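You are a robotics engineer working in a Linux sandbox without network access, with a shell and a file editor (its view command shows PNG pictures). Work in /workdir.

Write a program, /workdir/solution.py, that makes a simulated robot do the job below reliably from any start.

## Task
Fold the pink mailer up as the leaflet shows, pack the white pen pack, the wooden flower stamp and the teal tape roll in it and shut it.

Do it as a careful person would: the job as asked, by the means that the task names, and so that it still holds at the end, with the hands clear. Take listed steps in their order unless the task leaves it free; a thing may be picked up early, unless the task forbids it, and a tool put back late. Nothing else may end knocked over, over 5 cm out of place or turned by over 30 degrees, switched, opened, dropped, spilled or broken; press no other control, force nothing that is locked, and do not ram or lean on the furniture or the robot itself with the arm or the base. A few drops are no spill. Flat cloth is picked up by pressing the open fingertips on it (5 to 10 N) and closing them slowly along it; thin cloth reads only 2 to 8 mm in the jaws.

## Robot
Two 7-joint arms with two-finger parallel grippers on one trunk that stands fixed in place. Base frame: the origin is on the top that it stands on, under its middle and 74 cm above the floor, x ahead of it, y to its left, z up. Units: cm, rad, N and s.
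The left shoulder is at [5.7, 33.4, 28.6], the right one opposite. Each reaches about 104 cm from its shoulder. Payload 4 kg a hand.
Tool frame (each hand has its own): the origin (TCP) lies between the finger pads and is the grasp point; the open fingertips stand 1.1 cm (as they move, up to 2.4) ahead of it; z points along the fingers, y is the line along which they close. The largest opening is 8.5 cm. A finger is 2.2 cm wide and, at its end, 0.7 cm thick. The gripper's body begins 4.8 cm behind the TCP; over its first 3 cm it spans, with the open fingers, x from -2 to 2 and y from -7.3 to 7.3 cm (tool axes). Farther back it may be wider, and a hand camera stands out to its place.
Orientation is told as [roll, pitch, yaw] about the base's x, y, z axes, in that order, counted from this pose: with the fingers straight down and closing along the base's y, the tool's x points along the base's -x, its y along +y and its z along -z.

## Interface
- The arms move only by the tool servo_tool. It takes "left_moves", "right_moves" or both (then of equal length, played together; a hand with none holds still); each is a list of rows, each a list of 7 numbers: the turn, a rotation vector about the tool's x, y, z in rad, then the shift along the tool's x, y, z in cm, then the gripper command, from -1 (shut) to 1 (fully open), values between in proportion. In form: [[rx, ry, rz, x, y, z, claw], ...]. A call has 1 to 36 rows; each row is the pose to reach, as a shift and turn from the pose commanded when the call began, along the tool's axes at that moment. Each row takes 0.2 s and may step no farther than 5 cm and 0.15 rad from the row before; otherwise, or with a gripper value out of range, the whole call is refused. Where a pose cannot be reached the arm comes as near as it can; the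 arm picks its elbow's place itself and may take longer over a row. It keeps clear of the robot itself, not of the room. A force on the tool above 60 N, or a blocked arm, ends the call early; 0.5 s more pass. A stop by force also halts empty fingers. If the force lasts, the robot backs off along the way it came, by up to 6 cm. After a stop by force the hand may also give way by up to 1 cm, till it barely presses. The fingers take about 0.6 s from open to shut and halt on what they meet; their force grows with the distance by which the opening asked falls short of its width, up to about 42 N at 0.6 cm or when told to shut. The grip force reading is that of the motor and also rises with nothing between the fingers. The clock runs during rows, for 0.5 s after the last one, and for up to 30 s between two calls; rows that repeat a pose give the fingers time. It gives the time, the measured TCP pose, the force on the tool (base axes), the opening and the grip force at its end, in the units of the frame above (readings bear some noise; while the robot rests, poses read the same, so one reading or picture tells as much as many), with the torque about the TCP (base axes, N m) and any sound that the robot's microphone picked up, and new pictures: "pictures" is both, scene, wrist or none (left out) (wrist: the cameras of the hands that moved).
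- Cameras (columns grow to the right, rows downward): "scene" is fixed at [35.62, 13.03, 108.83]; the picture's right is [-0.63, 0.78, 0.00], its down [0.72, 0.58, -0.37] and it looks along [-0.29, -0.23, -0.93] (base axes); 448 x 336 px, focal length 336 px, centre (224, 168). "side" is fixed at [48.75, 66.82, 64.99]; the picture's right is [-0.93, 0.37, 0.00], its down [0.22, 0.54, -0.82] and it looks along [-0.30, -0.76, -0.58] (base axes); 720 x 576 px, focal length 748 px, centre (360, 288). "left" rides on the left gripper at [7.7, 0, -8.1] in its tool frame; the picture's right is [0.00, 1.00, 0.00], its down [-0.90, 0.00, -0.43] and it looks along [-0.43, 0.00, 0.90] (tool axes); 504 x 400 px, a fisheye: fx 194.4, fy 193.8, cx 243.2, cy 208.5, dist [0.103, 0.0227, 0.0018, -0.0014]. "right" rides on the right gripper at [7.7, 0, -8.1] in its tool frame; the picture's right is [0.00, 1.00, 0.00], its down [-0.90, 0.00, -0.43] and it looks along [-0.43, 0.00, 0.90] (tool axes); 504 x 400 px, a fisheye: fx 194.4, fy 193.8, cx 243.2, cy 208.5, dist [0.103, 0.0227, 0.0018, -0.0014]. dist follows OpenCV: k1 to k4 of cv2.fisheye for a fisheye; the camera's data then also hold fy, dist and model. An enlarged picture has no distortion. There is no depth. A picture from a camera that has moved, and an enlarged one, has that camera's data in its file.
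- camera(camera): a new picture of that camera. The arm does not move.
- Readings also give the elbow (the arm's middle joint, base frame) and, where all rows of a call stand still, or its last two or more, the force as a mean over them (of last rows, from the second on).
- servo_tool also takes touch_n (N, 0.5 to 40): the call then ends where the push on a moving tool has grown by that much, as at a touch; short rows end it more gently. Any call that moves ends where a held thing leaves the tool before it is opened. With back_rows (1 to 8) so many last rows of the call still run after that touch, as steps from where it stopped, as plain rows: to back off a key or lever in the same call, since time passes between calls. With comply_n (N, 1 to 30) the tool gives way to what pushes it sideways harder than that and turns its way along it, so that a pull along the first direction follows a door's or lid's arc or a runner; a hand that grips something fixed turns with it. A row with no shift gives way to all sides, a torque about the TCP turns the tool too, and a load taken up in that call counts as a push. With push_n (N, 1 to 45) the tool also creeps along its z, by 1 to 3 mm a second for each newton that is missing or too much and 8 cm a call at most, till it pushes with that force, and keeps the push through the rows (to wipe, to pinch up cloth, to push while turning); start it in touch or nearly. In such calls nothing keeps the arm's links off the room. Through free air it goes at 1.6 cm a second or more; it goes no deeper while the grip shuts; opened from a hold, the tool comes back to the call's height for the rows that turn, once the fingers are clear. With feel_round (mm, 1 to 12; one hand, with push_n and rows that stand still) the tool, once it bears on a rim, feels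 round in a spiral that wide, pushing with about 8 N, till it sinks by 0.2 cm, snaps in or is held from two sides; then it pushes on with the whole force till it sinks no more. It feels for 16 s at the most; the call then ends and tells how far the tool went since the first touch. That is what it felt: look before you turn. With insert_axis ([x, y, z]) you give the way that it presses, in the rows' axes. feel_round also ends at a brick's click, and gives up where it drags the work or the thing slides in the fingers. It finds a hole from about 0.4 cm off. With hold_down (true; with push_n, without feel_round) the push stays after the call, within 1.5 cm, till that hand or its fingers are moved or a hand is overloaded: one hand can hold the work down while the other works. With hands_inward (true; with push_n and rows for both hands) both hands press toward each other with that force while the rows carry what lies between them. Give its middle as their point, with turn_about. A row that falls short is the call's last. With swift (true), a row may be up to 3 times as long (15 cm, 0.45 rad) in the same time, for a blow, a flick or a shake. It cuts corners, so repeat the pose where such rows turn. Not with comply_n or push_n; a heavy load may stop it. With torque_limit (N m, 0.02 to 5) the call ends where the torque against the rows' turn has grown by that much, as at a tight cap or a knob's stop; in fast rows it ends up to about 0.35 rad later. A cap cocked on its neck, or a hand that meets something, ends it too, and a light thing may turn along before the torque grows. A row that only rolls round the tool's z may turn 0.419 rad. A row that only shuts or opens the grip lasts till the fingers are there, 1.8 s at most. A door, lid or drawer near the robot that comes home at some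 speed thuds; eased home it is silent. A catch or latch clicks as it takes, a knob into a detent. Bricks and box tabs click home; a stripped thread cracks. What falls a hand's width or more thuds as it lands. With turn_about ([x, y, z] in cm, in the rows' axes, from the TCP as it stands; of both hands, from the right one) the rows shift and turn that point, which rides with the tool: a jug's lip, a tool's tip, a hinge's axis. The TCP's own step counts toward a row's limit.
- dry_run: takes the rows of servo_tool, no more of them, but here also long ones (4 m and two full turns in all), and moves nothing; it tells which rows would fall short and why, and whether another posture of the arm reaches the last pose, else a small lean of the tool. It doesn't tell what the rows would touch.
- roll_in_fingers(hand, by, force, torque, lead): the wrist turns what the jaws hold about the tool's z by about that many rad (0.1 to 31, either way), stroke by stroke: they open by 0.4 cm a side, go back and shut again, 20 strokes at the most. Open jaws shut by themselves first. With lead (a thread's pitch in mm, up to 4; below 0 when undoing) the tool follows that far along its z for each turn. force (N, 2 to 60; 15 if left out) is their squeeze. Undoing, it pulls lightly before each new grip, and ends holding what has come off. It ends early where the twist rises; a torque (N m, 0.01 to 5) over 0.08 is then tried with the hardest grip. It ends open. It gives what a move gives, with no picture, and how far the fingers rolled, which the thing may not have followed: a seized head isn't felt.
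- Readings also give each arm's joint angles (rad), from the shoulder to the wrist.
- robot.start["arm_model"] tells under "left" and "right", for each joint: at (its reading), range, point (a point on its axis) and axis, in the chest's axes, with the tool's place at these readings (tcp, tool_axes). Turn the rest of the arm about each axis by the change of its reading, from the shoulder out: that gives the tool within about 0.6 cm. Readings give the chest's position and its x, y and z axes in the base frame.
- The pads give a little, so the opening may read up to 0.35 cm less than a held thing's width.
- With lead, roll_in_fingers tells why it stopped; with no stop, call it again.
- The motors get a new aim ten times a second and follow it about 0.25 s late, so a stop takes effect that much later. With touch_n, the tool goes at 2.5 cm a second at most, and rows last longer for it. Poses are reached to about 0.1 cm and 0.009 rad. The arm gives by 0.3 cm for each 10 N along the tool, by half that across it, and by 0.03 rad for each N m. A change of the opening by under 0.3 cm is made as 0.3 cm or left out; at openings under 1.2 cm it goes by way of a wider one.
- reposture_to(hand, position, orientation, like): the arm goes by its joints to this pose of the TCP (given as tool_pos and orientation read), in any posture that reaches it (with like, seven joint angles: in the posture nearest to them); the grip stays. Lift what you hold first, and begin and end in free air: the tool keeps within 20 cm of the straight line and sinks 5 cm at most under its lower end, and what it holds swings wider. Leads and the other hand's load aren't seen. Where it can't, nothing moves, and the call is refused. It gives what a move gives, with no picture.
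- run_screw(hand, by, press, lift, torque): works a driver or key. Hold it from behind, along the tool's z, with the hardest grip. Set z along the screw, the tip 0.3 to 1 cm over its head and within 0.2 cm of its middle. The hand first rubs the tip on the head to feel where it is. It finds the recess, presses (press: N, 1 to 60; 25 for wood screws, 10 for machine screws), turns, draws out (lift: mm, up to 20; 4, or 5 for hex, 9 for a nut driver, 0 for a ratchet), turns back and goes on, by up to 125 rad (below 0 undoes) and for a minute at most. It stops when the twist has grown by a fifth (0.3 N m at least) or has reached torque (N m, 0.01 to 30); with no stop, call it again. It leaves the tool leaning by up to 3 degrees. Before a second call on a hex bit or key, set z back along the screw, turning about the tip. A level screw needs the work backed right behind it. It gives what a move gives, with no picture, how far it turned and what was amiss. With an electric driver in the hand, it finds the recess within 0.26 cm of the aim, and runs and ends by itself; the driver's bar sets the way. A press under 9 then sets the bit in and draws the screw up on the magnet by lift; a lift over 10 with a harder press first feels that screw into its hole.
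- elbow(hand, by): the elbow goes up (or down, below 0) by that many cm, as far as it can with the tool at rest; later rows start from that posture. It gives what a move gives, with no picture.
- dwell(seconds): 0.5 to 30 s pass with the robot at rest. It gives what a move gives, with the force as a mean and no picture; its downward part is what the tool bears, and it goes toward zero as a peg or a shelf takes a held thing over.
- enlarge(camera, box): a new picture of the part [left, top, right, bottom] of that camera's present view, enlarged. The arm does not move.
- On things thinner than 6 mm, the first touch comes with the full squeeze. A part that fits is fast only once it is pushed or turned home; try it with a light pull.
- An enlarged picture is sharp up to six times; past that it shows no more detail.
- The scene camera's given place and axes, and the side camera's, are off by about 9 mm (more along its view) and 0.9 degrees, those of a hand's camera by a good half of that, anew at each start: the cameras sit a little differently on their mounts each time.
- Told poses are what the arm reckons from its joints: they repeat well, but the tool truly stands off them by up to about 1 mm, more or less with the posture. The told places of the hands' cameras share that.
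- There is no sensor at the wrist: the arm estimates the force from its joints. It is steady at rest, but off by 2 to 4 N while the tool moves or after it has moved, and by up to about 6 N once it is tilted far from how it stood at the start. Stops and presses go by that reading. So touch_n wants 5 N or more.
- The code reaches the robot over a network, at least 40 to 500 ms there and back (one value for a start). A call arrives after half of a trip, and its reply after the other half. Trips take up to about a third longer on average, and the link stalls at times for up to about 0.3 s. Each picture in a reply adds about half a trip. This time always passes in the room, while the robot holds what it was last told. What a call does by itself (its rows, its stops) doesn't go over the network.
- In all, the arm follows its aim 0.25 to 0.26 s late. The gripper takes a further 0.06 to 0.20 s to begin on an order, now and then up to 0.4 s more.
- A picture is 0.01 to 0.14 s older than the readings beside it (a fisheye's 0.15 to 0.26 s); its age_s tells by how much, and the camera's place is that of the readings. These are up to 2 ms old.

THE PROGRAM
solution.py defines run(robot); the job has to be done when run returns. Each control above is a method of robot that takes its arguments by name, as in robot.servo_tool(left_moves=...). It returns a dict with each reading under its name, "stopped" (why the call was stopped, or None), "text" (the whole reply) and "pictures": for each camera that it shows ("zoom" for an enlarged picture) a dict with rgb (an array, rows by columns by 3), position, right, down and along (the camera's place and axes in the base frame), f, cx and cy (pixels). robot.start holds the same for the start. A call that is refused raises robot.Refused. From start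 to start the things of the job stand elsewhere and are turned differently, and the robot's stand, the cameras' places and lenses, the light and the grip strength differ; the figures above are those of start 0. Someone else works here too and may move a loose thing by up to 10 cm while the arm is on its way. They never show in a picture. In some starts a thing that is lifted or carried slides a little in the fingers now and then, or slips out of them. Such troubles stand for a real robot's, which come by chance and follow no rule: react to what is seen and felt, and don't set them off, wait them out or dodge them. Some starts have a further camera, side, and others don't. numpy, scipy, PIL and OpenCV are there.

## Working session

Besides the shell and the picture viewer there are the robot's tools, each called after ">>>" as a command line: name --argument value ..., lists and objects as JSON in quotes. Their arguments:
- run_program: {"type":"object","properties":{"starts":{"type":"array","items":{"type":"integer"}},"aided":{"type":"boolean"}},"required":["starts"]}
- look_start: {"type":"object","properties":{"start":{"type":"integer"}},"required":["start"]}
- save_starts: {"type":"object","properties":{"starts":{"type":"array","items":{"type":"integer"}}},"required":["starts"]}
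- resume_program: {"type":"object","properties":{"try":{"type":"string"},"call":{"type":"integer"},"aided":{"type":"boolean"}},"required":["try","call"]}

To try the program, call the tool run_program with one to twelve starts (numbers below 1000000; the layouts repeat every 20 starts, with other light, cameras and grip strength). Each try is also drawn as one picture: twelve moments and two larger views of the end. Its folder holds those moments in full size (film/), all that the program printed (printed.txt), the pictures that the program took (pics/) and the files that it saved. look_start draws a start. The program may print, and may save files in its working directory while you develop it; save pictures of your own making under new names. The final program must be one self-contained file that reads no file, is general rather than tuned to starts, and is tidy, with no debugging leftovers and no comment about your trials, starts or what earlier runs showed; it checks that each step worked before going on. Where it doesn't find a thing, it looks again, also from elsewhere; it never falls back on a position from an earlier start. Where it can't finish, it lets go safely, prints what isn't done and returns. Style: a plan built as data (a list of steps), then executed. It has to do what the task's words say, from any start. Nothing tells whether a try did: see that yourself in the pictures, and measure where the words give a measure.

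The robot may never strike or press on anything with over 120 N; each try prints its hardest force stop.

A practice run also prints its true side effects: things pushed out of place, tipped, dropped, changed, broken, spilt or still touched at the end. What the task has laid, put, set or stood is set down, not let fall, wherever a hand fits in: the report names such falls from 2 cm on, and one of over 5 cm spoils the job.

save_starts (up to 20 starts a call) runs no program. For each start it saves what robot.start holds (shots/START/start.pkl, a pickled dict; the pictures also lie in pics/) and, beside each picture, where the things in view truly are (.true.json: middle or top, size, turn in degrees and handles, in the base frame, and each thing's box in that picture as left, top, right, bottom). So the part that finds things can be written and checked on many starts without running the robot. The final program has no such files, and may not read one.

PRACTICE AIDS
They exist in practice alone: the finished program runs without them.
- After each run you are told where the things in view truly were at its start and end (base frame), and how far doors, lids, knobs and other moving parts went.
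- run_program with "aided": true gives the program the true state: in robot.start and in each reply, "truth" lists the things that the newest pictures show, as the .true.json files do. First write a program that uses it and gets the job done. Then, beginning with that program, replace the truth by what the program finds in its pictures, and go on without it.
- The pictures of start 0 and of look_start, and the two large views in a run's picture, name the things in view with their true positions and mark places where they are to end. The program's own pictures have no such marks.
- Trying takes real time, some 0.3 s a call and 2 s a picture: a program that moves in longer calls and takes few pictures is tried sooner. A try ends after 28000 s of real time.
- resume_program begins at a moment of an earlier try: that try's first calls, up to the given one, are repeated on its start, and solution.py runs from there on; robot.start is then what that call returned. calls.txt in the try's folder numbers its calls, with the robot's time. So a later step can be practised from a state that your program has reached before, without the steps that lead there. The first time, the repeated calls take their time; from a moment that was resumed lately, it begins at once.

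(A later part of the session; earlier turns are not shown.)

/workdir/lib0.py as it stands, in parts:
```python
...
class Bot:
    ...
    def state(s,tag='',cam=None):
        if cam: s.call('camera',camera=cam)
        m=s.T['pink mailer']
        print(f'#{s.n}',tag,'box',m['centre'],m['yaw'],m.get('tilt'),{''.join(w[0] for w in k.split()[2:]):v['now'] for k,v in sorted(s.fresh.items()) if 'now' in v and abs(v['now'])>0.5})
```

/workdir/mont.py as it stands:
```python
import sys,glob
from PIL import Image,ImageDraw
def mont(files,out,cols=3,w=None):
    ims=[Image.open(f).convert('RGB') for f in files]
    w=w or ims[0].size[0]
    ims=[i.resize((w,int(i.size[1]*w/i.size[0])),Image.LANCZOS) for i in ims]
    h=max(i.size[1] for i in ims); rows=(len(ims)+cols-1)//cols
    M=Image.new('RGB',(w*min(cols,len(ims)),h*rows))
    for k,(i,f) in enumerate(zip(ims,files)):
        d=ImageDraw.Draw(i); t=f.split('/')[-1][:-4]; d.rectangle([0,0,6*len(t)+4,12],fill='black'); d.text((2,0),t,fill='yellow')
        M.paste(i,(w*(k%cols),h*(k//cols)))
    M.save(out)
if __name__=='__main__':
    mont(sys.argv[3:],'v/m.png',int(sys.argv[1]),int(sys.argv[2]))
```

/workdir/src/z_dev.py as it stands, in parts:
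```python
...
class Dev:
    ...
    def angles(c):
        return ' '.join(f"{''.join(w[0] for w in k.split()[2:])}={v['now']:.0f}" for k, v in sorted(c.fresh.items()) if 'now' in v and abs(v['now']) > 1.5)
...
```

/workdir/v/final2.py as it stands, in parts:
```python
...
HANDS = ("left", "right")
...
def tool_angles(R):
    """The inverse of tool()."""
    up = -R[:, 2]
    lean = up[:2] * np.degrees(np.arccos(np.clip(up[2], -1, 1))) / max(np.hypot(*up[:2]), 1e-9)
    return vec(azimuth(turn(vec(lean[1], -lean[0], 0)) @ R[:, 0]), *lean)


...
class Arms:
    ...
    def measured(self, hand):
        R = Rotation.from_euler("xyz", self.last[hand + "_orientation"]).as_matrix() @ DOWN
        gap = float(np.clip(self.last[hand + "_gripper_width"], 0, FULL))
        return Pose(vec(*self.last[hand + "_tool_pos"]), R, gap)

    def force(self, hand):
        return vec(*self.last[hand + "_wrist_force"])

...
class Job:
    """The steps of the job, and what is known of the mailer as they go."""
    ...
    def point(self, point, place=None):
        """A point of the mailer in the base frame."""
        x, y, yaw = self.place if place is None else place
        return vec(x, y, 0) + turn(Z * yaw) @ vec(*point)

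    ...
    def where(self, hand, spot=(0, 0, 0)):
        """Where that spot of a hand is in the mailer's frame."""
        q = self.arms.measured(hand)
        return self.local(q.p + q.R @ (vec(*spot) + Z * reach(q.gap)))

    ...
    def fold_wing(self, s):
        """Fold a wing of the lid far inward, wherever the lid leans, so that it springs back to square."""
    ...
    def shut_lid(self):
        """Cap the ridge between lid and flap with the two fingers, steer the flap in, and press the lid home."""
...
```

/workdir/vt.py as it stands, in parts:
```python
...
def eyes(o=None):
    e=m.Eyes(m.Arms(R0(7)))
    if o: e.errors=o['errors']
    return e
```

```bash
cd /workdir && cat rs.py; cat e12.py; cat src/z_dev.py; cat src/zz_run.py; cat build.sh; cat st.sh
```

```text
"""python3 rs.py TRY STEP [LAST]: write main.py that resumes before that step"""
import sys,glob,os
f=sorted(glob.glob(f'runs/{sys.argv[1]}*/s{int(sys.argv[2]):02d}_*.state'))[0]; n=int(f.split('_')[-1][:-6])
open('main.py','w').write(f"SAVED={open(f,'rb').read()!r}\nN0={n}; FIRST={sys.argv[2]}; LAST={sys.argv[3] if len(sys.argv)>3 else 99}\n"+(open(sys.argv[4]).read() if len(sys.argv)>4 else ''))
os.system('sh build.sh'); print(f.split('/')[1],n)
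def main(j):
    j.arms.aim = {h: j.arms.measured(h)._replace(gap=j.arms.aim[h].gap) for h in HANDS}
    steps(j, FIRST, LAST)


# ================================================================ DEV ONLY
import time as _time, traceback as _tb
np.set_printoptions(suppress=True, precision=2, linewidth=220)
_log = open('log.txt', 'w')
def log(*a): print(*a, file=_log, flush=True)
class Dev:
    T = {}; fresh = {}; n = 0; job = None; verbose = True; tag = ''
    @classmethod
    def upd(c, r):
        t = r.get('truth')
        if t:
            if isinstance(t, dict): t = t['things']
            c.fresh = {th['name']: th for th in t}; c.watch(r); c.T.update(c.fresh); c.seen.update(c.fresh)
    held = {}
    @classmethod
    def watch(c, r):
        if 'left_tool_pos' not in r: r = c.job.arms.last if c.job else None
        for k in ('white pen pack', 'wooden flower stamp', 'teal tape roll', 'order board', 'yellow t-shirt', 'pink mailer'):
            if r is None or k not in c.fresh or k not in c.T: continue
            t = c.fresh[k]; p = vec(*t['centre']); d = p - c.T[k]['centre']; short = k.split()[-2]
            h = min(HANDS, key=lambda h: np.linalg.norm(p - r[h + '_tool_pos'])); far = np.linalg.norm(p - r[h + '_tool_pos'])
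            if k == 'pink mailer':
                if np.linalg.norm(d) > 1.5 and not (c.job.pinching or c.job.pressing): log(f'EVENT #{c.n} {short} moved {d} hand {far:.0f} off')
            elif k != 'order board' and far < 7 and c.job.carrying and c.job.carrying[1].name == k and 3.5 < r[h + '_gripper_width'] < 5.3 and r[h + '_grip_force'] > 8:
                loc = (p - r[h + '_tool_pos']) @ Rotation.from_euler('xyz', r[h + '_orientation']).as_matrix() @ DOWN
                if k in c.held and np.linalg.norm(loc - c.held[k]) > .25: log(f'EVENT #{c.n} {short} slid {loc - c.held[k]} tilt {t["tilt"]}')
                c.held[k] = loc
            else:
                was = c.held.pop(k, None)
                if np.linalg.norm(d) > .5 and not (c.job.pinching and np.linalg.norm(p[:2] - c.T['pink mailer']['centre'][:2]) < 12): log(f'EVENT #{c.n} {short} {"moved" if was is None else "let go"} {d} to z {p[2]:.1f} yaw {wrap(t["yaw"] - c.T[k]["yaw"]):.0f} tilt {t["tilt"]} hand {far:.0f} off')
    @classmethod
    def box(c):
        m = c.T['pink mailer']; a = m['yaw']; est = []
        for k, off in (('front wall', 180), ('back wall', 0)):
            if 'pink mailer ' + k in c.fresh:
                a2 = azimuth(c.fresh['pink mailer ' + k]['axis']); est.append((a2 - a + 90) % 180 - 90)
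        if est: a += .6 * np.mean(est)
        return vec(*m['centre'][:2], a)
    @classmethod
    def angles(c):
        return ' '.join(f"{''.join(w[0] for w in k.split()[2:])}={v['now']:.0f}" for k, v in sorted(c.fresh.items()) if 'now' in v and abs(v['now']) > 1.5)
_call = Arms.call
def _dev_call(self, name, **kw):
    Dev.n += 1; r = _call(self, name, **kw); Dev.upd(r)
    j = Dev.job
    if name == 'reposture_to': log(f"#{Dev.n} {r['time_s']:.0f}s rep", kw['hand'], np.abs(vec(*r[kw['hand'] + '_joint angles']) - kw['like']).max().round(2), r['stopped'] or '')
    if name in ('servo_tool', 'dwell') and j is not None and (Dev.verbose and not Dev.quiet or r['stopped'] or 'out of reach' in r['text']):
        s = f"#{Dev.n} {r['time_s']:.0f}s"
        for h in HANDS:
            if h + '_moves' in kw or name == 'dwell':
                q = self.measured(h); M = turn(Z * j.place[2]); p = M.T @ (q.p + reach(q.gap) * q.R[:, 2] - vec(*j.place[:2], 0)); F = M.T @ self.force(h)
                s += f" {h[0].upper()}({p[0]:.1f},{p[1]:.1f},{p[2]:.1f}|{q.gap:.1f}) F({F[0]:.0f},{F[1]:.0f},{F[2]:.0f})"
        if 'pink mailer' in Dev.fresh:
            d = Dev.box() - j.place; d[:2] = (turn(Z * j.place[2]).T @ vec(*d[:2], 0))[:2]
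            s += f" d({d[0]:.1f},{d[1]:.1f},{d[2]:.0f}|{Dev.T['pink mailer']['tilt']})"
            a = Dev.angles().split(); old = getattr(Dev, 'old', []); Dev.old = a
            s += ' ' + ' '.join([x for x in a if x not in old] + [x.split('=')[0] + '-' for x in old if x.split('=')[0] not in [y.split('=')[0] for y in a]])
        ex = [l for l in r['text'].split('\n') if not l.startswith(('stops so far', 'left_', 'right_', 'time_s', 'chest', 'left joints', 'right joints'))]
        if ex: s += ' >> ' + ' | '.join(ex)[:130]
        log(s)
    return r
Arms.call = _dev_call
def snap(job, cam='side'):
    if cam in job.arms.robot.start.get('pictures', {}) or True:
        try: job.arms.call('camera', camera=cam)
        except Exception as e: log('snap', e)
def zoom(job, cam='side', half=20, z=6):
    try:
        c = Dev.cams.get(cam) or job.arms.call('camera', camera=cam)['pictures'][cam]; Dev.cams[cam] = c
        d = vec(*job.place[:2], z) - c['position']; k = c['f'] / (d @ c['along']); x, y = c['cx'] + k * (d @ c['right']), c['cy'] + k * (d @ c['down'])
        H, W = c['rgb'].shape[:2]
        job.arms.call('enlarge', camera=cam, box=[int(max(0, x - k * half)), int(max(0, y - k * half * .8)), int(min(W, x + k * half)), int(min(H, y + k * half * .8))])
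    except Exception as e: log('zoom', e)
Dev.cams = {}
def which(robot):
    c = robot.start.get('pictures', {}).get('scene')
    if c is None: c = robot.camera(camera='scene')['pictures']['scene']; Dev.n += 1
    return STARTS.get((round(float(c['f']), 1), round(float(c['position'][0]), 1)), -1)
Dev.quiet = False
def _quiet(f):
    def g(*a, **k):
        old = Dev.quiet; Dev.quiet = True
        try: return f(*a, **k)
        finally: Dev.quiet = old
    return g
Arms.travel = _quiet(Arms.travel)
def swivel(arms, h):
    q = arms.measured(h); n = unit(q.p - WRIST * q.R[:, 2] - arms.shoulder[h]); up = unit(Z - n[2] * n); e = vec(*arms.last[h + '_elbow']) - arms.shoulder[h]
    return round(np.degrees(np.arctan2(e @ np.cross(n, up), e @ up)))
def dev_project(c, P):
    d = P - c['position']; x, y, z = d @ c['right'], d @ c['down'], d @ c['along']
    if c.get('model') == 'fisheye':
        r = np.hypot(x, y) + 1e-9; t = np.arctan2(r, z); k = c['dist']; td = t * (1 + k[0] * t**2 + k[1] * t**4 + k[2] * t**6 + k[3] * t**8)
        return np.stack([c['cx'] + c['f'] * td * x / r, c['cy'] + c['fy'] * td * y / r], -1)
    return np.stack([c['cx'] + c['f'] * x / z, c['cy'] + c['f'] * y / z], -1)
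def peek(job, cam, point, half=6):
    try:
        c = Dev.cams.get(cam) or job.arms.call('camera', camera=cam)['pictures'][cam]
        if cam not in HANDS: Dev.cams[cam] = c
        P = vec(*job.place[:2], 0) + turn(Z * job.place[2]) @ vec(*point)
        x, y = dev_project(c, P); k = c['f'] / np.linalg.norm(P - c['position']) * half; H, W = c['rgb'].shape[:2]
        x, y = np.clip(x, k, W - k), np.clip(y, .8 * k, H - .8 * k)
        job.arms.call('enlarge', camera=cam, box=[int(x - k), int(y - .8 * k), int(x + k), int(y + .8 * k)])
    except Exception as e: log('peek', e)

import pickle as _pk
def tname(k):
    if isinstance(k, str): return 'pink mailer ' + {'front': 'front wall', 'back': 'back wall', 'lid': 'lid', 'flap': 'tuck flap'}[k]
    return 'pink mailer ' + ('right ' if k[1] > 0 else 'left ') + {'outer': 'outer wall', 'top': 'wall top', 'inner': 'inner wall', 'wing': 'lid wing'}.get(k[0], k[0])
_look = Eyes.look
def _dev_look(self, *a, **k):
    Dev.seen = {}; Dev.views = _look(self, *a, **k); return Dev.views
Eyes.look = _dev_look
Dev.seen = {}; Dev.keep = True
def _record(kind, *info):
    if not Dev.keep: return
    V = [(CAMERAS[v.index], {**v.picture, 'rgb': cv2.imencode('.jpg', np.asarray(v.picture['rgb']), [1, 95, 7, 0x111111])[1]}, v.mount) for v in Dev.views]
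    j = Dev.job
    _pk.dump(dict(views=V, info=info, truth=Dev.seen, T=Dev.T, errors=j.eyes.errors, state=dict(j.state), step=Dev.tag, hands={h: tuple(j.arms.measured(h)) for h in HANDS}), open(f'o{Dev.n:03d}_{kind}.pkl', 'wb'))
Dev.record = _record
_observe = Job.observe
def _dev_observe(self, expected=(), *a, **k):
    before = dict(self.state); t0 = _time.process_time(); f = None
    try: f = _observe(self, expected, *a, **k)
    finally: _record('box', before, dict(expected), a, k, bool(self.pressing or self.pinching))
    s = f'  see#{Dev.n} n={f.support} {_time.process_time() - t0:.1f}s'
    if 'pink mailer' in Dev.seen:
        Dev.fresh = Dev.seen; d = self.place - Dev.box(); s += f' err({d[0]:.2f},{d[1]:.2f},{wrap(d[2]):.1f})'
        if apart(self.place, Dev.box()) > .3: s += ' POSE!'
    else: s += f' at {self.place}'
    for k, v in self.state.items():
        if k in ('x', 'y', 'yaw'): continue
        t = Dev.seen.get(tname(k), {}).get('now'); short = ''.join(w[0] for w in tname(k).split()[2:])
        if k in dict(expected) or t is not None and abs(t - v) > 4 and k[0] not in ('top', 'inner') or t is None and abs(before.get(k, 0) - v) > 5: s += f' {short}={v:.0f}~{f.doubt.get(k, 0):.0f}/' + ('?' if t is None else f'{t:.0f}')
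    log(s)
    return f
Job.observe = _dev_observe
def dump(j):
    return _pk.dumps(dict(job={k: v for k, v in vars(j).items() if k not in ('arms', 'eyes', 'unpacked', 'tried', 'carrying')}, left=len(j.unpacked), errors=j.eyes.errors, trust=j.eyes.trust, aim={h: tuple(q) for h, q in j.arms.aim.items()}, T=Dev.T))

def print(*a, **k):
    import builtins
    if 'file' in k: builtins.print(*a, **k)
    else: log('RETRY', *a, '|', ' '.join(l for l in Dev.job.arms.last['text'].split('\n') if not l.startswith(('left_', 'right_', 'time_s', 'chest')))[:150])
def _err(thing, s):
    t = Dev.T.get(thing.name)
    if t is None: return f'at {foot_of(s)} {s["yaw"]:.0f}'
    d = foot_of(s) - t['centre'] + Z * thing.size[2] / 2
    return f"err({d[0]:.1f},{d[1]:.1f},{d[2]:.1f},{0 if thing is TAPE else (s['yaw'] - t['yaw']) % 180 - 90:.0f})" + ('' if thing.name in Dev.seen else ' stale')
_spot = Eyes.spot
def _dev_spot(self, views, thing, state, radius, *a):
    s = _spot(self, views, thing, state, radius, *a); Dev.record('item' if radius < 20 else 'look', thing.name, dict(state), *a)
    log(f'  spot#{Dev.n} {thing.name.split()[-2]} r{radius} c={certainty(views, thing, s):.1f}', _err(thing, s)); return s
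Eyes.spot = _dev_spot
def _held_log(thing, hand, hold, grip, slid):
    j = Dev.job; t = Dev.T.get(thing.name); q = j.arms.measured(hand); s = f'  held {hand} slid {slid:.2f}'
    if t: s += f" err {(hold - Z * thing.size[2] / 2) @ grip.R - (j.point(j.where(hand)) - t['centre']) @ q.R}"
    log(s)
def _in_box(thing):
    j = Dev.job; s = f'  INBOX {thing.name.split()[-2]}'
    if 'pink mailer' in Dev.T:
        b = Dev.box()
        for th in BERTHS:
            t = Dev.T[th.name]; p = turn(-Z * b[2]) @ (t['centre'] - vec(*b[:2], th.size[2] / 2))
            if abs(p[0]) < 10 and (th is thing or thing is TAPE): s += f" {th.name.split()[-2]}{p} a{(t['yaw'] - b[2]) % 180 - 90:.0f} t{t['tilt']}"
    log(s)
Dev.held_log, Dev.in_box = _held_log, _in_box
SAVED = None; N0 = 0; FIRST = 0; LAST = 99
def steps(j, first, last=99):
    for k, (what, action, *args) in list(enumerate(PLAN))[first:last + 1]:
        Dev.tag = k; log(f'== {k} {what} #{Dev.n} {j.arms.last["time_s"]:.0f}s'); open(f's{k:02d}_{Dev.n}.state', 'wb').write(dump(j))
        j.attempt(action, *args) if hasattr(j, 'attempt') else action(j, *args)
    log('== END', Dev.n); open(f's99_{Dev.n}.state', 'wb').write(dump(j))
def main(j): steps(j, FIRST, LAST)
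def run(robot):
    Dev.upd(robot.start); t0 = _time.time(); Dev.n = N0
    if SAVED:
        robot.start['pictures'] = {c: robot.camera(camera=c)['pictures'][c] for c in ('scene', 'side')}; Dev.n += 2
    j = Job(robot); Dev.job = j
    if SAVED:
        d = _pk.loads(SAVED); vars(j).update(d['job']); j.unpacked = j.unpacked[3 - d.get('left', 3):]; j.eyes.errors, j.eyes.trust = d['errors'], d['trust']; j.arms.aim = {h: Pose(*q) for h, q in d['aim'].items()}; Dev.T = {**d['T'], **Dev.T}
    try:
        main(j)
    except Exception as e:
        log('FAIL', repr(e), [(f.name, f.lineno) for f in _tb.extract_tb(e.__traceback__)][3:8]); zoom(j); zoom(j, 'scene')
    log('real', _time.time() - t0)
cat src/a_core.py $(ls src/[b-y]_*.py) src/z_dev.py src/zz_run.py main.py > solution.py && python3 -c "import ast;ast.parse(open('solution.py').read())"
# sh st.sh RUN STEP [chars]
awk -v k=$2 '/^==/{on=($2==k)} on' runs/$1*/log.txt | sed 's/ | .*joints allow.*//' | cut -c1-${3:-150}
```

```bash
cd /workdir && P=runs/076_start21400/pics && python3 mont.py 4 400 $P/440_zoom.png $P/441_zoom.png $P/435_left.png $P/443_right.png $P/503_zoom.png $P/504_zoom.png $P/505_left.png $P/506_right.png $P/519_zoom.png $P/520_zoom.png $P/521_left.png $P/522_right.png
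```

```text
(no output)
```

View /workdir/v/m.png

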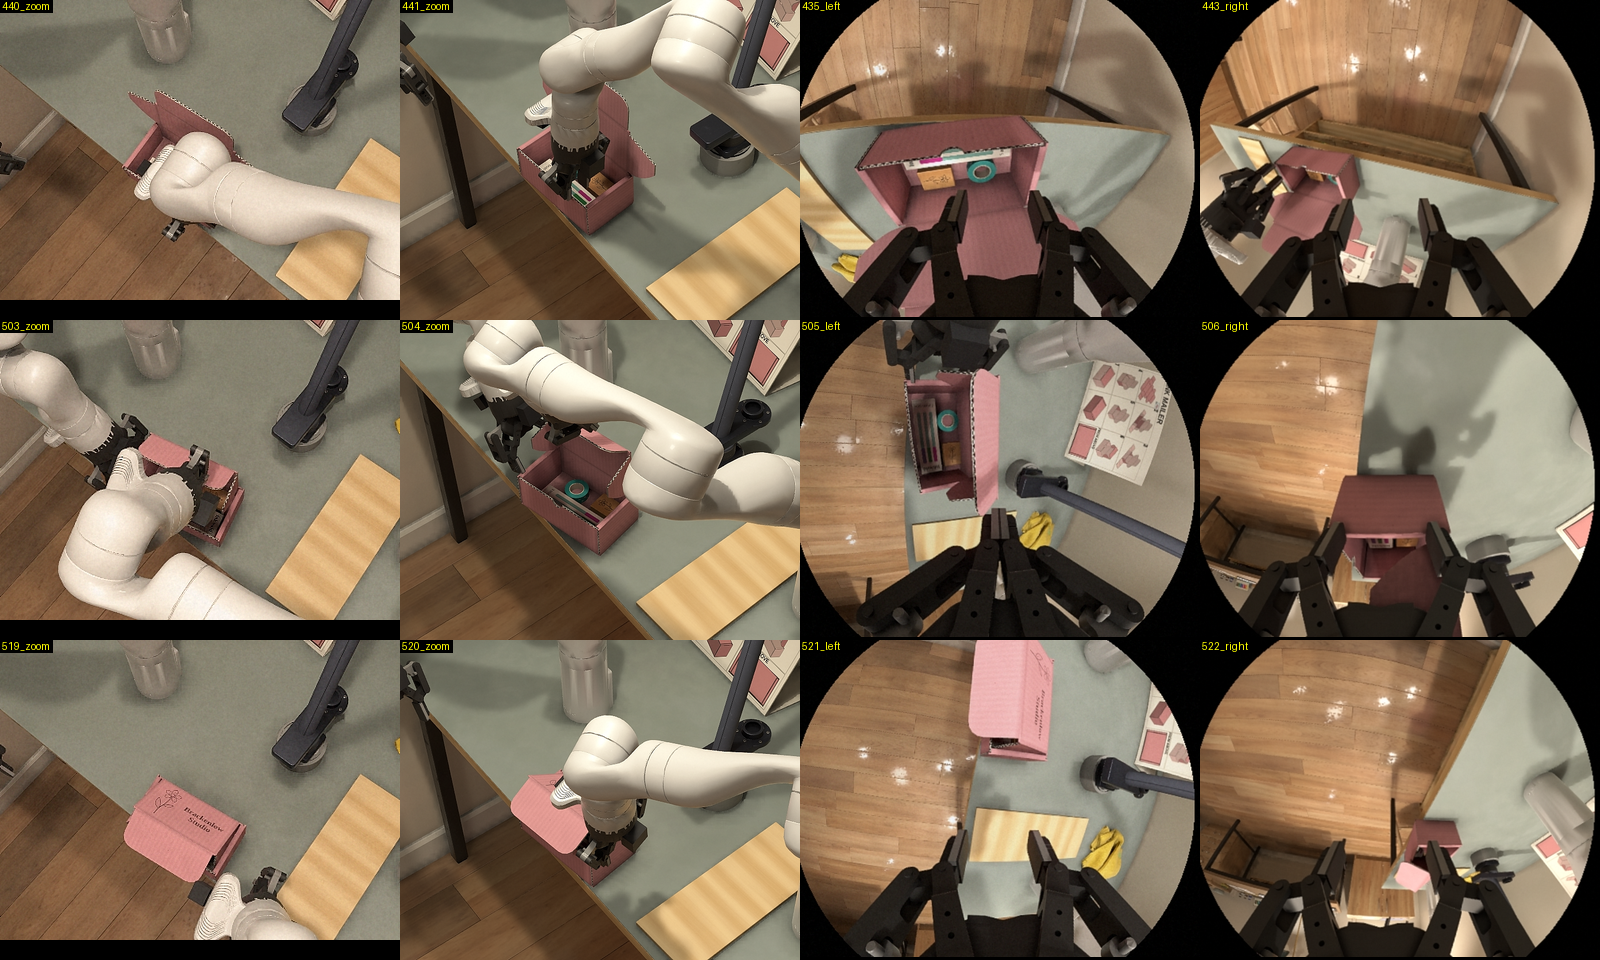

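```bash
cd /workdir && ls -d runs/07[34]* && cat > e20.py <<'EOF'
_go = Job.go
def go1(self, hand, *poses, **options):
    if len(poses) > 3:
        r = False
        for k, p in enumerate(poses):
            r = _go(self, hand, p, **options, pictures='scene')
        return r
    return _go(self, hand, *poses, **options)
def main(j):
    j.arms.aim = {h: j.arms.measured(h)._replace(gap=j.arms.aim[h].gap) for h in HANDS}
    j.eyes.errors *= 0
    j.eyes.trust = np.diag(np.repeat([1.0, 0.7, 1.0, 0.7, 0.4, 0.4, 0.4, 0.4], 3) ** -2)
    log('truth', Dev.box(), Dev.angles())
    j.state.update(zip(('x', 'y', 'yaw'), Dev.box()))
    log('left at', j.where('left'), 'expected 4.5 0 25.4', tool_angles(j.arms.aim['left'].R)[0] - 180, 'right at', j.where('right'), j.arms.force('right'))
EOF
python3 rs.py 074_start420 22 22 e20.py
```

```text
runs/073_start410
runs/073_start411
runs/073_start412
runs/073_start413
runs/073_start414
runs/073_start415
runs/073_start416
runs/073_start417
runs/073_start418
runs/073_start419
runs/074_start410
runs/074_start420
runs/074_start422
runs/074_start423
runs/074_start428
runs/074_start432
runs/074_start435
runs/074_start438
runs/074_start441
runs/074_start444
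runs/074_start445
runs/074_start446
074_start420 453
```

>>> resume_program --try "076_start21400" --call 461 --aided true

```text
start 21400: the program ran to its end; ended at 637 s after 2 calls; force stops 0; side effects: mailer left side is still touched; mailer left roll is still touched; picture: runs/077_start21400/film.png
truly, at the start (base frame, cm): pink mailer middle [10.1, -16.1, 0.2], turned 94.0 degrees; white pen pack middle [5.1, 19.5, 1.8], turned 92.0 degrees; pink mailer inside top [9.7, -16.2, 0.3], turned 94.0 degrees; wooden flower stamp middle [18.0, 17.9, 1.8], turned -178.0 degrees; teal tape roll middle [25.5, 21.7, 1.7], turned 92.0 degrees; pink mailer front wall middle [18.8, -15.5, 0.2], turned to -0.0 degrees (shut 90.0, open 0.0); pink mailer right front ear middle [17.9, -4.3, 0.2], turned to -0.0 degrees (shut 90.0, open 0.0); pink mailer left front ear middle [19.5, -26.8, 0.2], turned to -0.0 degrees (shut 90.0, open 0.0); pink mailer right outer wall middle [9.1, -3.2, 0.2], turned to -0.0 degrees (shut 90.0, open 0.0); pink mailer left outer wall middle [11.0, -29.1, 0.2], turned to -0.0 degrees (shut 90.0, open 0.0); pink mailer right wall top middle [8.8, 0.8, 0.2], turned to 0.0 degrees (shut 90.0, open 0.0)
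truly, at the end (base frame, cm): pink mailer middle [25.7, -8.1, 0.2], turned 103.0 degrees; white pen pack middle [27.5, -7.4, 1.2], turned 14.0 degrees; pink mailer inside top [25.3, -8.2, 0.3], turned 103.0 degrees; wooden flower stamp middle [21.8, -4.6, 1.2], turned -167.0 degrees; teal tape roll middle [23.8, -11.3, 1.1], turned 89.0 degrees; pink mailer left wall top middle [27.7, -16.9, 7.4], turned to 94.3 degrees (shut 90.0, open 0.0); pink mailer left lid wing middle [25.2, -16.9, 12.3], turned to 83.7 degrees (shut 90.0, open 0.0); pink mailer left outer wall middle [27.8, -17.2, 3.8], turned to 89.7 degrees (shut 90.0, open 0.0); pink mailer left inner wall middle [27.6, -16.5, 3.8], turned to 85.1 degrees (shut 90.0, open 0.0); pink mailer left front ear middle [30.5, -16.2, 3.6], turned to 89.5 degrees (shut 90.0, open 0.0); pink mailer tuck flap middle [23.4, -8.6, 19.5], turned to 48.9 degrees (shut 90.0, open 0.0); pink mailer lid middle [20.8, -9.2, 12.5], turned to 1.8 degrees (shut 90.0, open 0.0); pink mailer front wall middle [30.7, -6.9, 3.8], turned to 90.2 degrees (shut 90.0, open 0.0); pink mailer back wall middle [20.6, -9.2, 3.8], turned to 89.8 degrees (shut 90.0, open 0.0); pink mailer right lid wing middle [21.5, -0.6, 12.3], turned to 88.5 degrees (shut 90.0, open 0.0); pink mailer right wall top middle [23.6, 0.7, 7.5], turned to 89.1 degrees (shut 90.0, open 0.0)
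truly, parts that move: pink mailer front wall turns from 90 (shut) to 0 (open) degrees: -0 at the start, -7.1 to 91 on the way, 90.2 at the end; pink mailer right front ear turns from 90 (shut) to 0 (open) degrees: -0 at the start, -0 to 157.4 on the way, 89.5 at the end; pink mailer left front ear turns from 90 (shut) to 0 (open) degrees: -0 at the start, -0.1 to 158.3 on the way, 89.5 at the end; pink mailer right outer wall turns from 90 (shut) to 0 (open) degrees: -0 at the start, -0.1 to 90.4 on the way, 89.6 at the end; pink mailer left outer wall turns from 90 (shut) to 0 (open) degrees: -0 at the start, -0 to 90.4 on the way, 89.7 at the end; pink mailer right wall top turns from 90 (shut) to 0 (open) degrees: 0 at the start, 0 to 91.9 on the way, 89.1 at the end; pink mailer left wall top turns from 90 (shut) to 0 (open) degrees: 0 at the start, 0 to 99.1 on the way, 94.3 at the end; pink mailer left inner wall turns from 90 (shut) to 0 (open) degrees: 0 at the start, 0 to 109.8 on the way, 85.1 at the end
```

```bash
cd /workdir && cat runs/077_start21400/log.txt; sed -n '398,428p' runs/076_start21400/calls.txt | tr '\n' ';'; echo; grep -h "llw=\|rlw=" runs/074_*/log.txt | grep see | grep -o "[lr]lw=[0-9~/?]*" | tr '\n' ' '; echo; sh st.sh 074_start420 19; sh st.sh 074_start420 22; P=runs/076_start21400/pics && python3 mont.py 4 400 $P/452_zoom.png $P/453_zoom.png $P/454_left.png $P/455_right.png $P/460_zoom.png $P/461_zoom.png $P/462_left.png $P/463_right.png $P/482_zoom.png $P/483_zoom.png $P/484_left.png $P/485_right.png
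```

```text
truth [ 25.7   -8.1  102.87] bw=90 fw=90 lbe=90 lfe=90 liw=85 llw=84 low=90 lwt=94 l=2 rlw=88 tf=49
left at [ 4.6   0.16 25.39] expected 4.5 0 25.4 -257.33012612107103 right at [-9.74 -0.27  7.32] [-1.2 -0.7 30.8]
real 2.7369277477264404
398 552.8 s enlarge;399 553.1 s camera;400 553.4 s camera;401 555.1 s servo_tool;402 556.5 s servo_tool;403 559.0 s servo_tool;404 560.1 s servo_tool;405 560.3 s enlarge;406 560.6 s enlarge;407 560.9 s camera;408 561.2 s camera;409 561.7 s enlarge;410 562.0 s enlarge;411 562.3 s camera;412 562.6 s camera;413 565.9 s servo_tool;414 569.8 s servo_tool;415 574.5 s dwell;416 577.2 s servo_tool;417 577.4 s enlarge;418 577.7 s enlarge;419 578.0 s camera;420 578.3 s camera;421 581.7 s servo_tool;422 582.8 s servo_tool;423 584.1 s servo_tool;424 585.6 s servo_tool;425 590.4 s reposture_to;426 592.0 s servo_tool;427 593.4 s servo_tool;428 593.5 s enlarge;
llw=91~1/91 rlw=88~1/90 llw=90~1/89 rlw=89~1/90 llw=91~0/90 rlw=90~0/90 llw=88~1/90 rlw=90~1/91 llw=91~0/90 rlw=90~1/89 llw=90~0/91 rlw=89~0/89 llw=89~0/90 rlw=89~0/89 llw=91~0/90 rlw=89~0/89 llw=86~1/88 rlw=89~0/89 llw=89~0/90 rlw=89~1/89 llw=89~0/89 rlw=88~1/89 llw=90~1/89 rlw=89~1/89 
== 19 fold in the first wing #386 478s
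#387 479s R(-22.4,-14.9,18.2|5.6) F(-1,-3,-0) d(0.1,-0.1,0|0) 
  see#392 n=389 0.4s err(-0.45,-0.20,-0.2) POSE!
#393 483s L(6.3,-5.1,3.8|3.2) F(-1,-3,1) d(0.2,-0.5,0|0) bw=89 fw=90 liw=86 l=-3 low- lwt-
#394 484s L(6.2,-5.2,3.8|0.3) F(-1,-1,1) d(0.2,-0.1,0|0) l=-2
#395 487s L(9.7,-4.6,3.8|0.3) F(-2,-1,-0) d(3.0,-0.4,8|0) 
#396 488s L(6.2,-5.1,3.8|0.3) F(-2,-0,-1) d(0.1,-0.0,0|0) 
  see#400 n=320 0.2s err(-0.07,-0.15,0.3) fw=90~0/90
  see#404 n=401 1.0s err(-0.04,-0.13,0.1) l=-3~0/-2
#406 496s R(-4.3,3.0,13.2|0.0) F(-2,-2,-0) d(0.2,0.0,-0|0) llw=155 lwt=93 l=-5 riw=93 bw- lfe-
#407 501s L(6.2,-5.2,3.8|0.3) F(-2,-1,-1) R(-4.4,3.0,13.2|0.0) F(-1,-2,-0) d(0.2,0.0,-0|0) llw=154
#408 503s R(-13.9,-0.0,13.2|0.0) F(-2,-1,-2) d(0.1,-0.1,-0|0) bw=89 llw=89 low=90 l-
  see#412 n=412 1.8s err(-0.09,-0.09,0.2) llw=90~1/89
== 22 shut the lid #453 556s
#455 565s L(1.9,-2.0,9.6|5.2) F(-2,1,2) d(0.0,-0.1,0|0) l=57 rwt=86 tf=113 bw-
#456 566s L(1.8,-3.7,9.3|5.0) F(-1,1,1) d(0.1,-0.3,-1|0) fw=89 l=66 tf=106 >> stopped in row 4 (left hand): the held thing left the tool; the commande
#457 568s L(1.7,-5.7,6.9|5.0) F(-1,-0,3) d(0.1,-0.3,-1|0) l=91 rfe=90 rwt=85 tf=89 rlw-
#458 573s L(1.8,-5.7,6.8|5.0) F(-1,-1,2) R(-9.8,-0.4,7.2|7.7) F(-0,-1,29) d(0.1,-0.3,-1|0) 
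#459 574s L(1.8,-5.7,8.3|5.0) F(-1,1,0) d(0.1,-0.3,-1|0) 
#460 576s L(1.8,-5.7,17.3|5.0) F(-1,-1,-1) d(0.1,-0.3,-1|0) bw=91 rfe-
#461 577s R(-9.7,-0.2,8.4|6.9) F(-1,-1,1) d(0.1,-0.3,-1|0)  >> stopped in row 1 (right hand): the held thing left the tool; the commanded pose is now 
#462 578s R(-9.8,-0.2,9.7|6.9) F(-1,-3,-2) d(0.1,-0.3,-1|0) 
#463 579s L(17.5,-10.2,20.0|5.0) F(-1,-0,0) d(0.1,-0.3,-1|0) rlw=90 rwt-
#464 581s R(-27.2,-11.6,18.4|6.9) F(-0,-2,-2) d(0.1,-0.3,-1|0) rbe=90 rfe=90 riw=94 row=90 rwt=85 bw- lbe- liw- llw- low-
  see#468 n=404 1.2s err(0.01,-0.07,0.1) l=95~1/91
```

View /workdir/v/m.png

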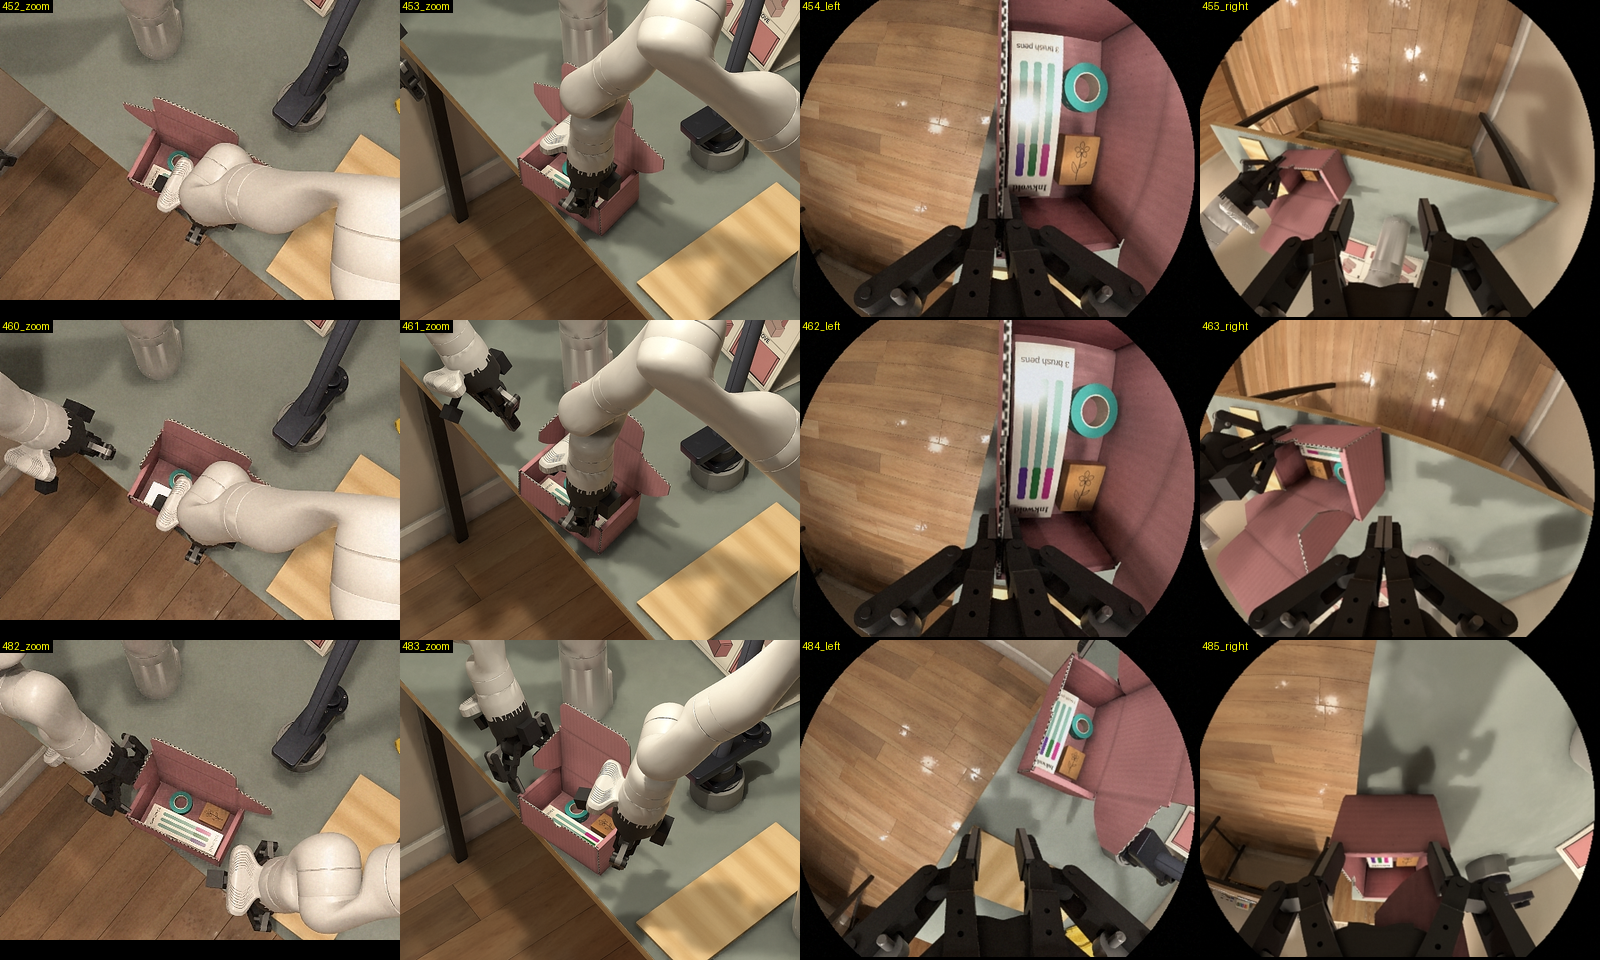

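```bash
cd /workdir && cat > e20.py <<'EOF'
_go = Job.go
def go1(self, hand, *poses, **options):
    if len(poses) > 3:
        r = False
        for k, p in enumerate(poses):
            r = _go(self, hand, p, **options, pictures='scene')
        return r
    return _go(self, hand, *poses, **options)
def main(j):
    j.arms.aim = {h: j.arms.measured(h)._replace(gap=j.arms.aim[h].gap) for h in HANDS}
    j.eyes.errors *= 0
    j.eyes.trust = np.diag(np.repeat([1.0, 0.7, 1.0, 0.7, 0.4, 0.4, 0.4, 0.4], 3) ** -2)
    log('truth', Dev.box(), Dev.angles())
    j.state.update(zip(('x', 'y', 'yaw'), Dev.box()))
    j.state.update(zip('xy', j.point((.1, .16, 0))))
    Job.go = go1
    j.shut_lid()
EOF
python3 rs.py 074_start420 22 22 e20.py
```

```text
074_start420 453
```

>>> resume_program --try "076_start21400" --call 461 --aided true

```text
start 21400: the program ran to its end; ended at 677 s after 34 calls; force stops 0; side effects: none; picture: runs/078_start21400/film.png
truly, at the start (base frame, cm): pink mailer middle [10.1, -16.1, 0.2], turned 94.0 degrees; white pen pack middle [5.1, 19.5, 1.8], turned 92.0 degrees; pink mailer inside top [9.7, -16.2, 0.3], turned 94.0 degrees; wooden flower stamp middle [18.0, 17.9, 1.8], turned -178.0 degrees; teal tape roll middle [25.5, 21.7, 1.7], turned 92.0 degrees; pink mailer front wall middle [18.8, -15.5, 0.2], turned to -0.0 degrees (shut 90.0, open 0.0); pink mailer right front ear middle [17.9, -4.3, 0.2], turned to -0.0 degrees (shut 90.0, open 0.0); pink mailer left front ear middle [19.5, -26.8, 0.2], turned to -0.0 degrees (shut 90.0, open 0.0); pink mailer right outer wall middle [9.1, -3.2, 0.2], turned to -0.0 degrees (shut 90.0, open 0.0); pink mailer left outer wall middle [11.0, -29.1, 0.2],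 turned to -0.0 degrees (shut 90.0, open 0.0); pink mailer right wall top middle [8.8, 0.8, 0.2], turned to 0.0 degrees (shut 90.0, open 0.0)
truly, at the end (base frame, cm): pink mailer middle [26.3, -7.7, 0.2], turned 98.0 degrees; white pen pack middle [28.2, -7.2, 1.2], turned 9.0 degrees; pink mailer inside top [25.9, -7.8, 0.3], turned 98.0 degrees; wooden flower stamp middle [22.8, -3.9, 1.2], turned -172.0 degrees; teal tape roll middle [24.2, -10.8, 1.1], turned 84.0 degrees; pink mailer right wall top middle [25.1, 1.2, 7.5], turned to 89.1 degrees (shut 90.0, open 0.0); pink mailer right front ear middle [28.0, 1.6, 3.7], turned to 89.5 degrees (shut 90.0, open 0.0); pink mailer right lid wing middle [25.0, 0.4, 4.6], turned to 89.2 degrees (shut 90.0, open 0.0); pink mailer right outer wall middle [25.0, 1.6, 3.8], turned to 89.6 degrees (shut 90.0, open 0.0); pink mailer lid middle [26.3, -7.7, 7.3], turned to 90.8 degrees (shut 90.0, open 0.0); pink mailer left wall top middle [27.6, -16.6, 7.4], turned to 94.8 degrees (shut 90.0, open 0.0); pink mailer tuck flap middle [31.2, -7.0, 3.8], turned to 88.9 degrees (shut 90.0, open 0.0); pink mailer front wall middle [31.5, -7.0, 3.8], turned to 89.3 degrees (shut 90.0, open 0.0); pink mailer left outer wall middle [27.6, -17.0, 3.8], turned to 89.7 degrees (shut 90.0, open 0.0); pink mailer left lid wing middle [27.3, -15.9, 4.6], turned to 89.2 degrees (shut 90.0, open 0.0); pink mailer left inner wall middle [27.5, -16.3, 3.8], turned to 84.6 degrees (shut 90.0, open 0.0)
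truly, parts that move: pink mailer front wall turns from 90 (shut) to 0 (open) degrees: -0 at the start, -0 to 90.2 on the way, 89.3 at the end; pink mailer right front ear turns from 90 (shut) to 0 (open) degrees: -0 at the start, -0 to 89.5 on the way, 89.5 at the end; pink mailer left front ear turns from 90 (shut) to 0 (open) degrees: -0 at the start, -0 to -0 on the way, -0 at the end; pink mailer right outer wall turns from 90 (shut) to 0 (open) degrees: -0 at the start, -0 to 89.6 on the way, 89.6 at the end; pink mailer left outer wall turns from 90 (shut) to 0 (open) degrees: -0 at the start, -0 to 89.7 on the way, 89.7 at the end; pink mailer right wall top turns from 90 (shut) to 0 (open) degrees: 0 at the start, 0 to 89.1 on the way, 89.1 at the end; pink mailer left wall top turns from 90 (shut) to 0 (open) degrees: 94.3 at the start, 94.3 to 95.6 on the way, 94.8 at the end; pink mailer left lid wing turns from 90 (shut) to 0 (open) degrees: 83.7 at the start, 83.5 to 89.2 on the way, 89.2 at the end
```

```bash
cd /workdir && cut -c1-170 runs/078_start21400/log.txt
```

```text
truth [ 25.7   -8.1  102.87] bw=90 fw=90 liw=85 llw=84 low=90 lwt=94 l=2 riw=90 rlw=88 rwt=89 tf=49
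#457 640s L(1.8,5.4,21.4|7.6) F(-1,1,-0) d(-0.1,-0.1,0|0) bw=90 fw=90 liw=85 llw=84 low=90 lwt=94 l=2 riw=90 rlw=88 rwt=89 tf=49
#458 641s L(1.9,3.7,19.5|7.6) F(-3,-0,2) d(-0.1,-0.1,0|0) l=7 tf=60
#459 643s L(1.8,2.7,17.2|7.6) F(-3,-1,4) d(-0.1,-0.1,0|0) l=12 tf=82
#460 644s L(1.8,2.2,16.4|7.6) F(-5,-2,5) d(-0.1,-0.1,0|0) l=15 tf=88
#461 645s L(1.9,1.5,15.8|6.7) F(-3,-0,4) d(-0.1,-0.1,0|0) l=18 tf=92
#462 647s L(1.8,0.7,15.2|5.8) F(-2,-0,3) d(-0.1,-0.1,0|0) l=20 tf=95
#463 649s L(1.8,0.1,13.6|5.2) F(-0,5,14) d(-0.1,-0.1,0|0) bw=91 liw=84 lwt=95 l=21 tf=110
#464 650s L(1.6,0.2,12.8|5.3) F(1,12,25) d(-0.1,-0.2,0|0) lwt=96 tf=119
EVENT #465 flower moved [0.6 0.2 0. ] to z 1.2 yaw -2 tilt 0 hand 13 off
#465 652s L(1.7,-0.2,12.0|5.4) F(1,14,25) d(0.0,-0.6,-2|0) tf=127
#466 654s L(1.8,-1.0,11.2|5.7) F(-2,12,19) d(0.0,-0.9,-4|0) llw=87 lwt=95 l=27 tf=126
#467 655s L(1.7,-1.3,10.7|5.7) F(-5,9,22) d(0.0,-0.9,-4|0) llw=88 l=32
#468 657s L(1.8,-3.4,9.5|5.2) F(-2,1,3) d(0.0,-1.0,-4|0) liw=85 llw=89 l=58 rfe=90 rlw=89 tf=110 bw- >> stopped in row 3 (left hand): the held thing left the tool; the co
#469 658s L(1.8,-3.6,9.3|5.0) F(1,4,2) d(0.0,-1.0,-4|0) l=61 tf=109
#470 659s L(1.7,-4.8,8.2|5.0) F(-1,4,4) d(0.0,-1.0,-4|0) l=77 tf=101
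#471 660s L(1.7,-5.7,7.4|5.0) F(-3,4,3) d(0.0,-1.0,-4|0) fw=89 l=87 tf=92
#472 661s L(1.7,-5.7,6.9|5.0) F(-2,2,2) d(0.0,-1.0,-4|0) l=91 tf=89
#473 666s L(1.7,-5.7,6.9|5.0) F(-2,2,3) R(-9.9,-0.7,7.2|7.4) F(-1,-2,30) d(0.0,-1.0,-4|0) 
#474 668s L(1.8,-5.7,8.3|4.9) F(-2,-1,-2) d(0.0,-1.0,-4|0) 
#475 669s L(1.7,-5.6,17.3|4.9) F(-1,-1,-1) d(0.0,-1.0,-4|0) bw=91 riw-
#476 670s R(-9.8,-0.4,8.7|7.0) F(0,-0,1) d(0.2,-0.8,-5|0)  >> stopped in row 1 (right hand): the held thing left the tool; the commanded pose is now the measured one
#477 670s R(-9.8,-0.4,9.7|7.0) F(0,-0,1) d(0.2,-0.8,-5|0) 
#478 672s L(17.7,-10.2,20.1|4.9) F(-3,-0,-0) d(0.2,-0.8,-5|0) riw=90 rfe-
#479 674s R(-26.9,-12.7,18.4|6.9) F(-0,-0,0) d(0.2,-0.8,-5|0) rfe=90 row=90 bw- liw-
  see#483 n=316 0.9s err(-0.00,0.44,0.1) POSE! l=95~1/91
real 101.38328838348389
```

```bash
cd /workdir && cat > e21.py <<'EOF'
_go = Job.go
def go1(self, hand, *poses, **options):
    if len(poses) > 3:
        r = False
        for k in range(0, len(poses), 3):
            r = _go(self, hand, *poses[k:k + 3], **options, pictures='scene')
        return r
    return _go(self, hand, *poses, **options)
def main(j):
    j.arms.aim = {h: j.arms.measured(h)._replace(gap=j.arms.aim[h].gap) for h in HANDS}
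    j.arms.aim['left'] = j.arms.aim['left']._replace(gap=0); j.pinching = 'left'
    j.eyes.errors *= 0
    j.eyes.trust = np.diag(np.repeat([1.0, 0.7, 1.0, 0.7, 0.4, 0.4, 0.4, 0.4], 3) ** -2)
    log('truth', Dev.box(), Dev.angles(), j.arms.last['left_grip_force'])
    j.state.update(zip(('x', 'y', 'yaw'), Dev.box()))
    log(j.where('left'))
    ob = Job.observe
    Job.observe = lambda *a, **k: None
    j.state['lid'] = Dev.T['pink mailer lid']['now']
    Job.go = go1
    j.state['wing', -1] = 90
    j.fold_wing(-1)
EOF
python3 rs.py 074_start420 19 19 e21.py
```

```text
074_start420 386
```

>>> resume_program --try "076_start21400" --call 412 --aided true

```text
start 21400: the program ran to its end; ended at 584 s after 14 calls; force stops 0; side effects: mailer front is still touched; picture: runs/079_start21400/film.png
truly, at the start (base frame, cm): pink mailer middle [10.1, -16.1, 0.2], turned 94.0 degrees; white pen pack middle [5.1, 19.5, 1.8], turned 92.0 degrees; pink mailer inside top [9.7, -16.2, 0.3], turned 94.0 degrees; wooden flower stamp middle [18.0, 17.9, 1.8], turned -178.0 degrees; teal tape roll middle [25.5, 21.7, 1.7], turned 92.0 degrees; pink mailer front wall middle [18.8, -15.5, 0.2], turned to -0.0 degrees (shut 90.0, open 0.0); pink mailer right front ear middle [17.9, -4.3, 0.2], turned to -0.0 degrees (shut 90.0, open 0.0); pink mailer left front ear middle [19.5, -26.8, 0.2], turned to -0.0 degrees (shut 90.0, open 0.0); pink mailer right outer wall middle [9.1, -3.2, 0.2], turned to -0.0 degrees (shut 90.0, open 0.0); pink mailer left outer wall middle [11.0, -29.1, 0.2], turned to -0.0 degrees (shut 90.0, open 0.0); pink mailer right wall top middle [8.8, 0.8, 0.2], turned to 0.0 degrees (shut 90.0, open 0.0)
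truly, at the end (base frame, cm): pink mailer middle [25.8, -8.4, 1.3], turned 104.0 degrees; white pen pack middle [27.6, -7.9, 2.3], turned 13.0 degrees; pink mailer inside top [25.4, -8.5, 1.4], turned 104.0 degrees; wooden flower stamp middle [22.2, -5.4, 1.9], turned -167.0 degrees; teal tape roll middle [23.7, -11.9, 2.6], turned 77.0 degrees; pink mailer right front ear middle [26.4, 1.3, 3.6], turned to 89.5 degrees (shut 90.0, open 0.0); pink mailer right wall top middle [23.5, 1.1, 7.4], turned to 89.9 degrees (shut 90.0, open 0.0); pink mailer right inner wall middle [23.7, 0.3, 3.9], turned to 89.5 degrees (shut 90.0, open 0.0); pink mailer right outer wall middle [23.6, 1.0, 3.8], turned to 89.6 degrees (shut 90.0, open 0.0); pink mailer front wall middle [30.7, -6.8, 4.9], turned to 90.3 degrees (shut 90.0, open 0.0); pink mailer left lid wing middle [24.7, -15.8, 14.6], turned to 85.0 degrees (shut 90.0, open 0.0); pink mailer left wall top middle [27.7, -16.3, 9.6], turned to 94.2 degrees (shut 90.0, open 0.0); pink mailer left outer wall middle [27.9, -17.0, 6.1], turned to 89.6 degrees (shut 90.0, open 0.0); pink mailer left inner wall middle [27.8, -16.3, 6.0], turned to 85.3 degrees (shut 90.0, open 0.0); pink mailer left front ear middle [30.6, -16.0, 5.8], turned to 89.5 degrees (shut 90.0, open 0.0); pink mailer back wall middle [20.7, -9.2, 4.9], turned to 89.3 degrees (shut 90.0, open 0.0)
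truly, parts that move: pink mailer front wall turns from 90 (shut) to 0 (open) degrees: -0 at the start, -7.1 to 91 on the way, 90.3 at the end; pink mailer right front ear turns from 90 (shut) to 0 (open) degrees: -0 at the start, -0 to 157.4 on the way, 89.5 at the end; pink mailer left front ear turns from 90 (shut) to 0 (open) degrees: -0 at the start, -0.1 to 158.3 on the way, 89.5 at the end; pink mailer right outer wall turns from 90 (shut) to 0 (open) degrees: -0 at the start, -0.1 to 90.4 on the way, 89.6 at the end; pink mailer left outer wall turns from 90 (shut) to 0 (open) degrees: -0 at the start, -0 to 90.4 on the way, 89.6 at the end; pink mailer right wall top turns from 90 (shut) to 0 (open) degrees: 0 at the start, 0 to 91.9 on the way, 89.9 at the end; pink mailer left wall top turns from 90 (shut) to 0 (open) degrees: 0 at the start, 0 to 99.1 on the way, 94.2 at the end; pink mailer left inner wall turns from 90 (shut) to 0 (open) degrees: 0 at the start, 0 to 109.8 on the way, 85.3 at the end
```

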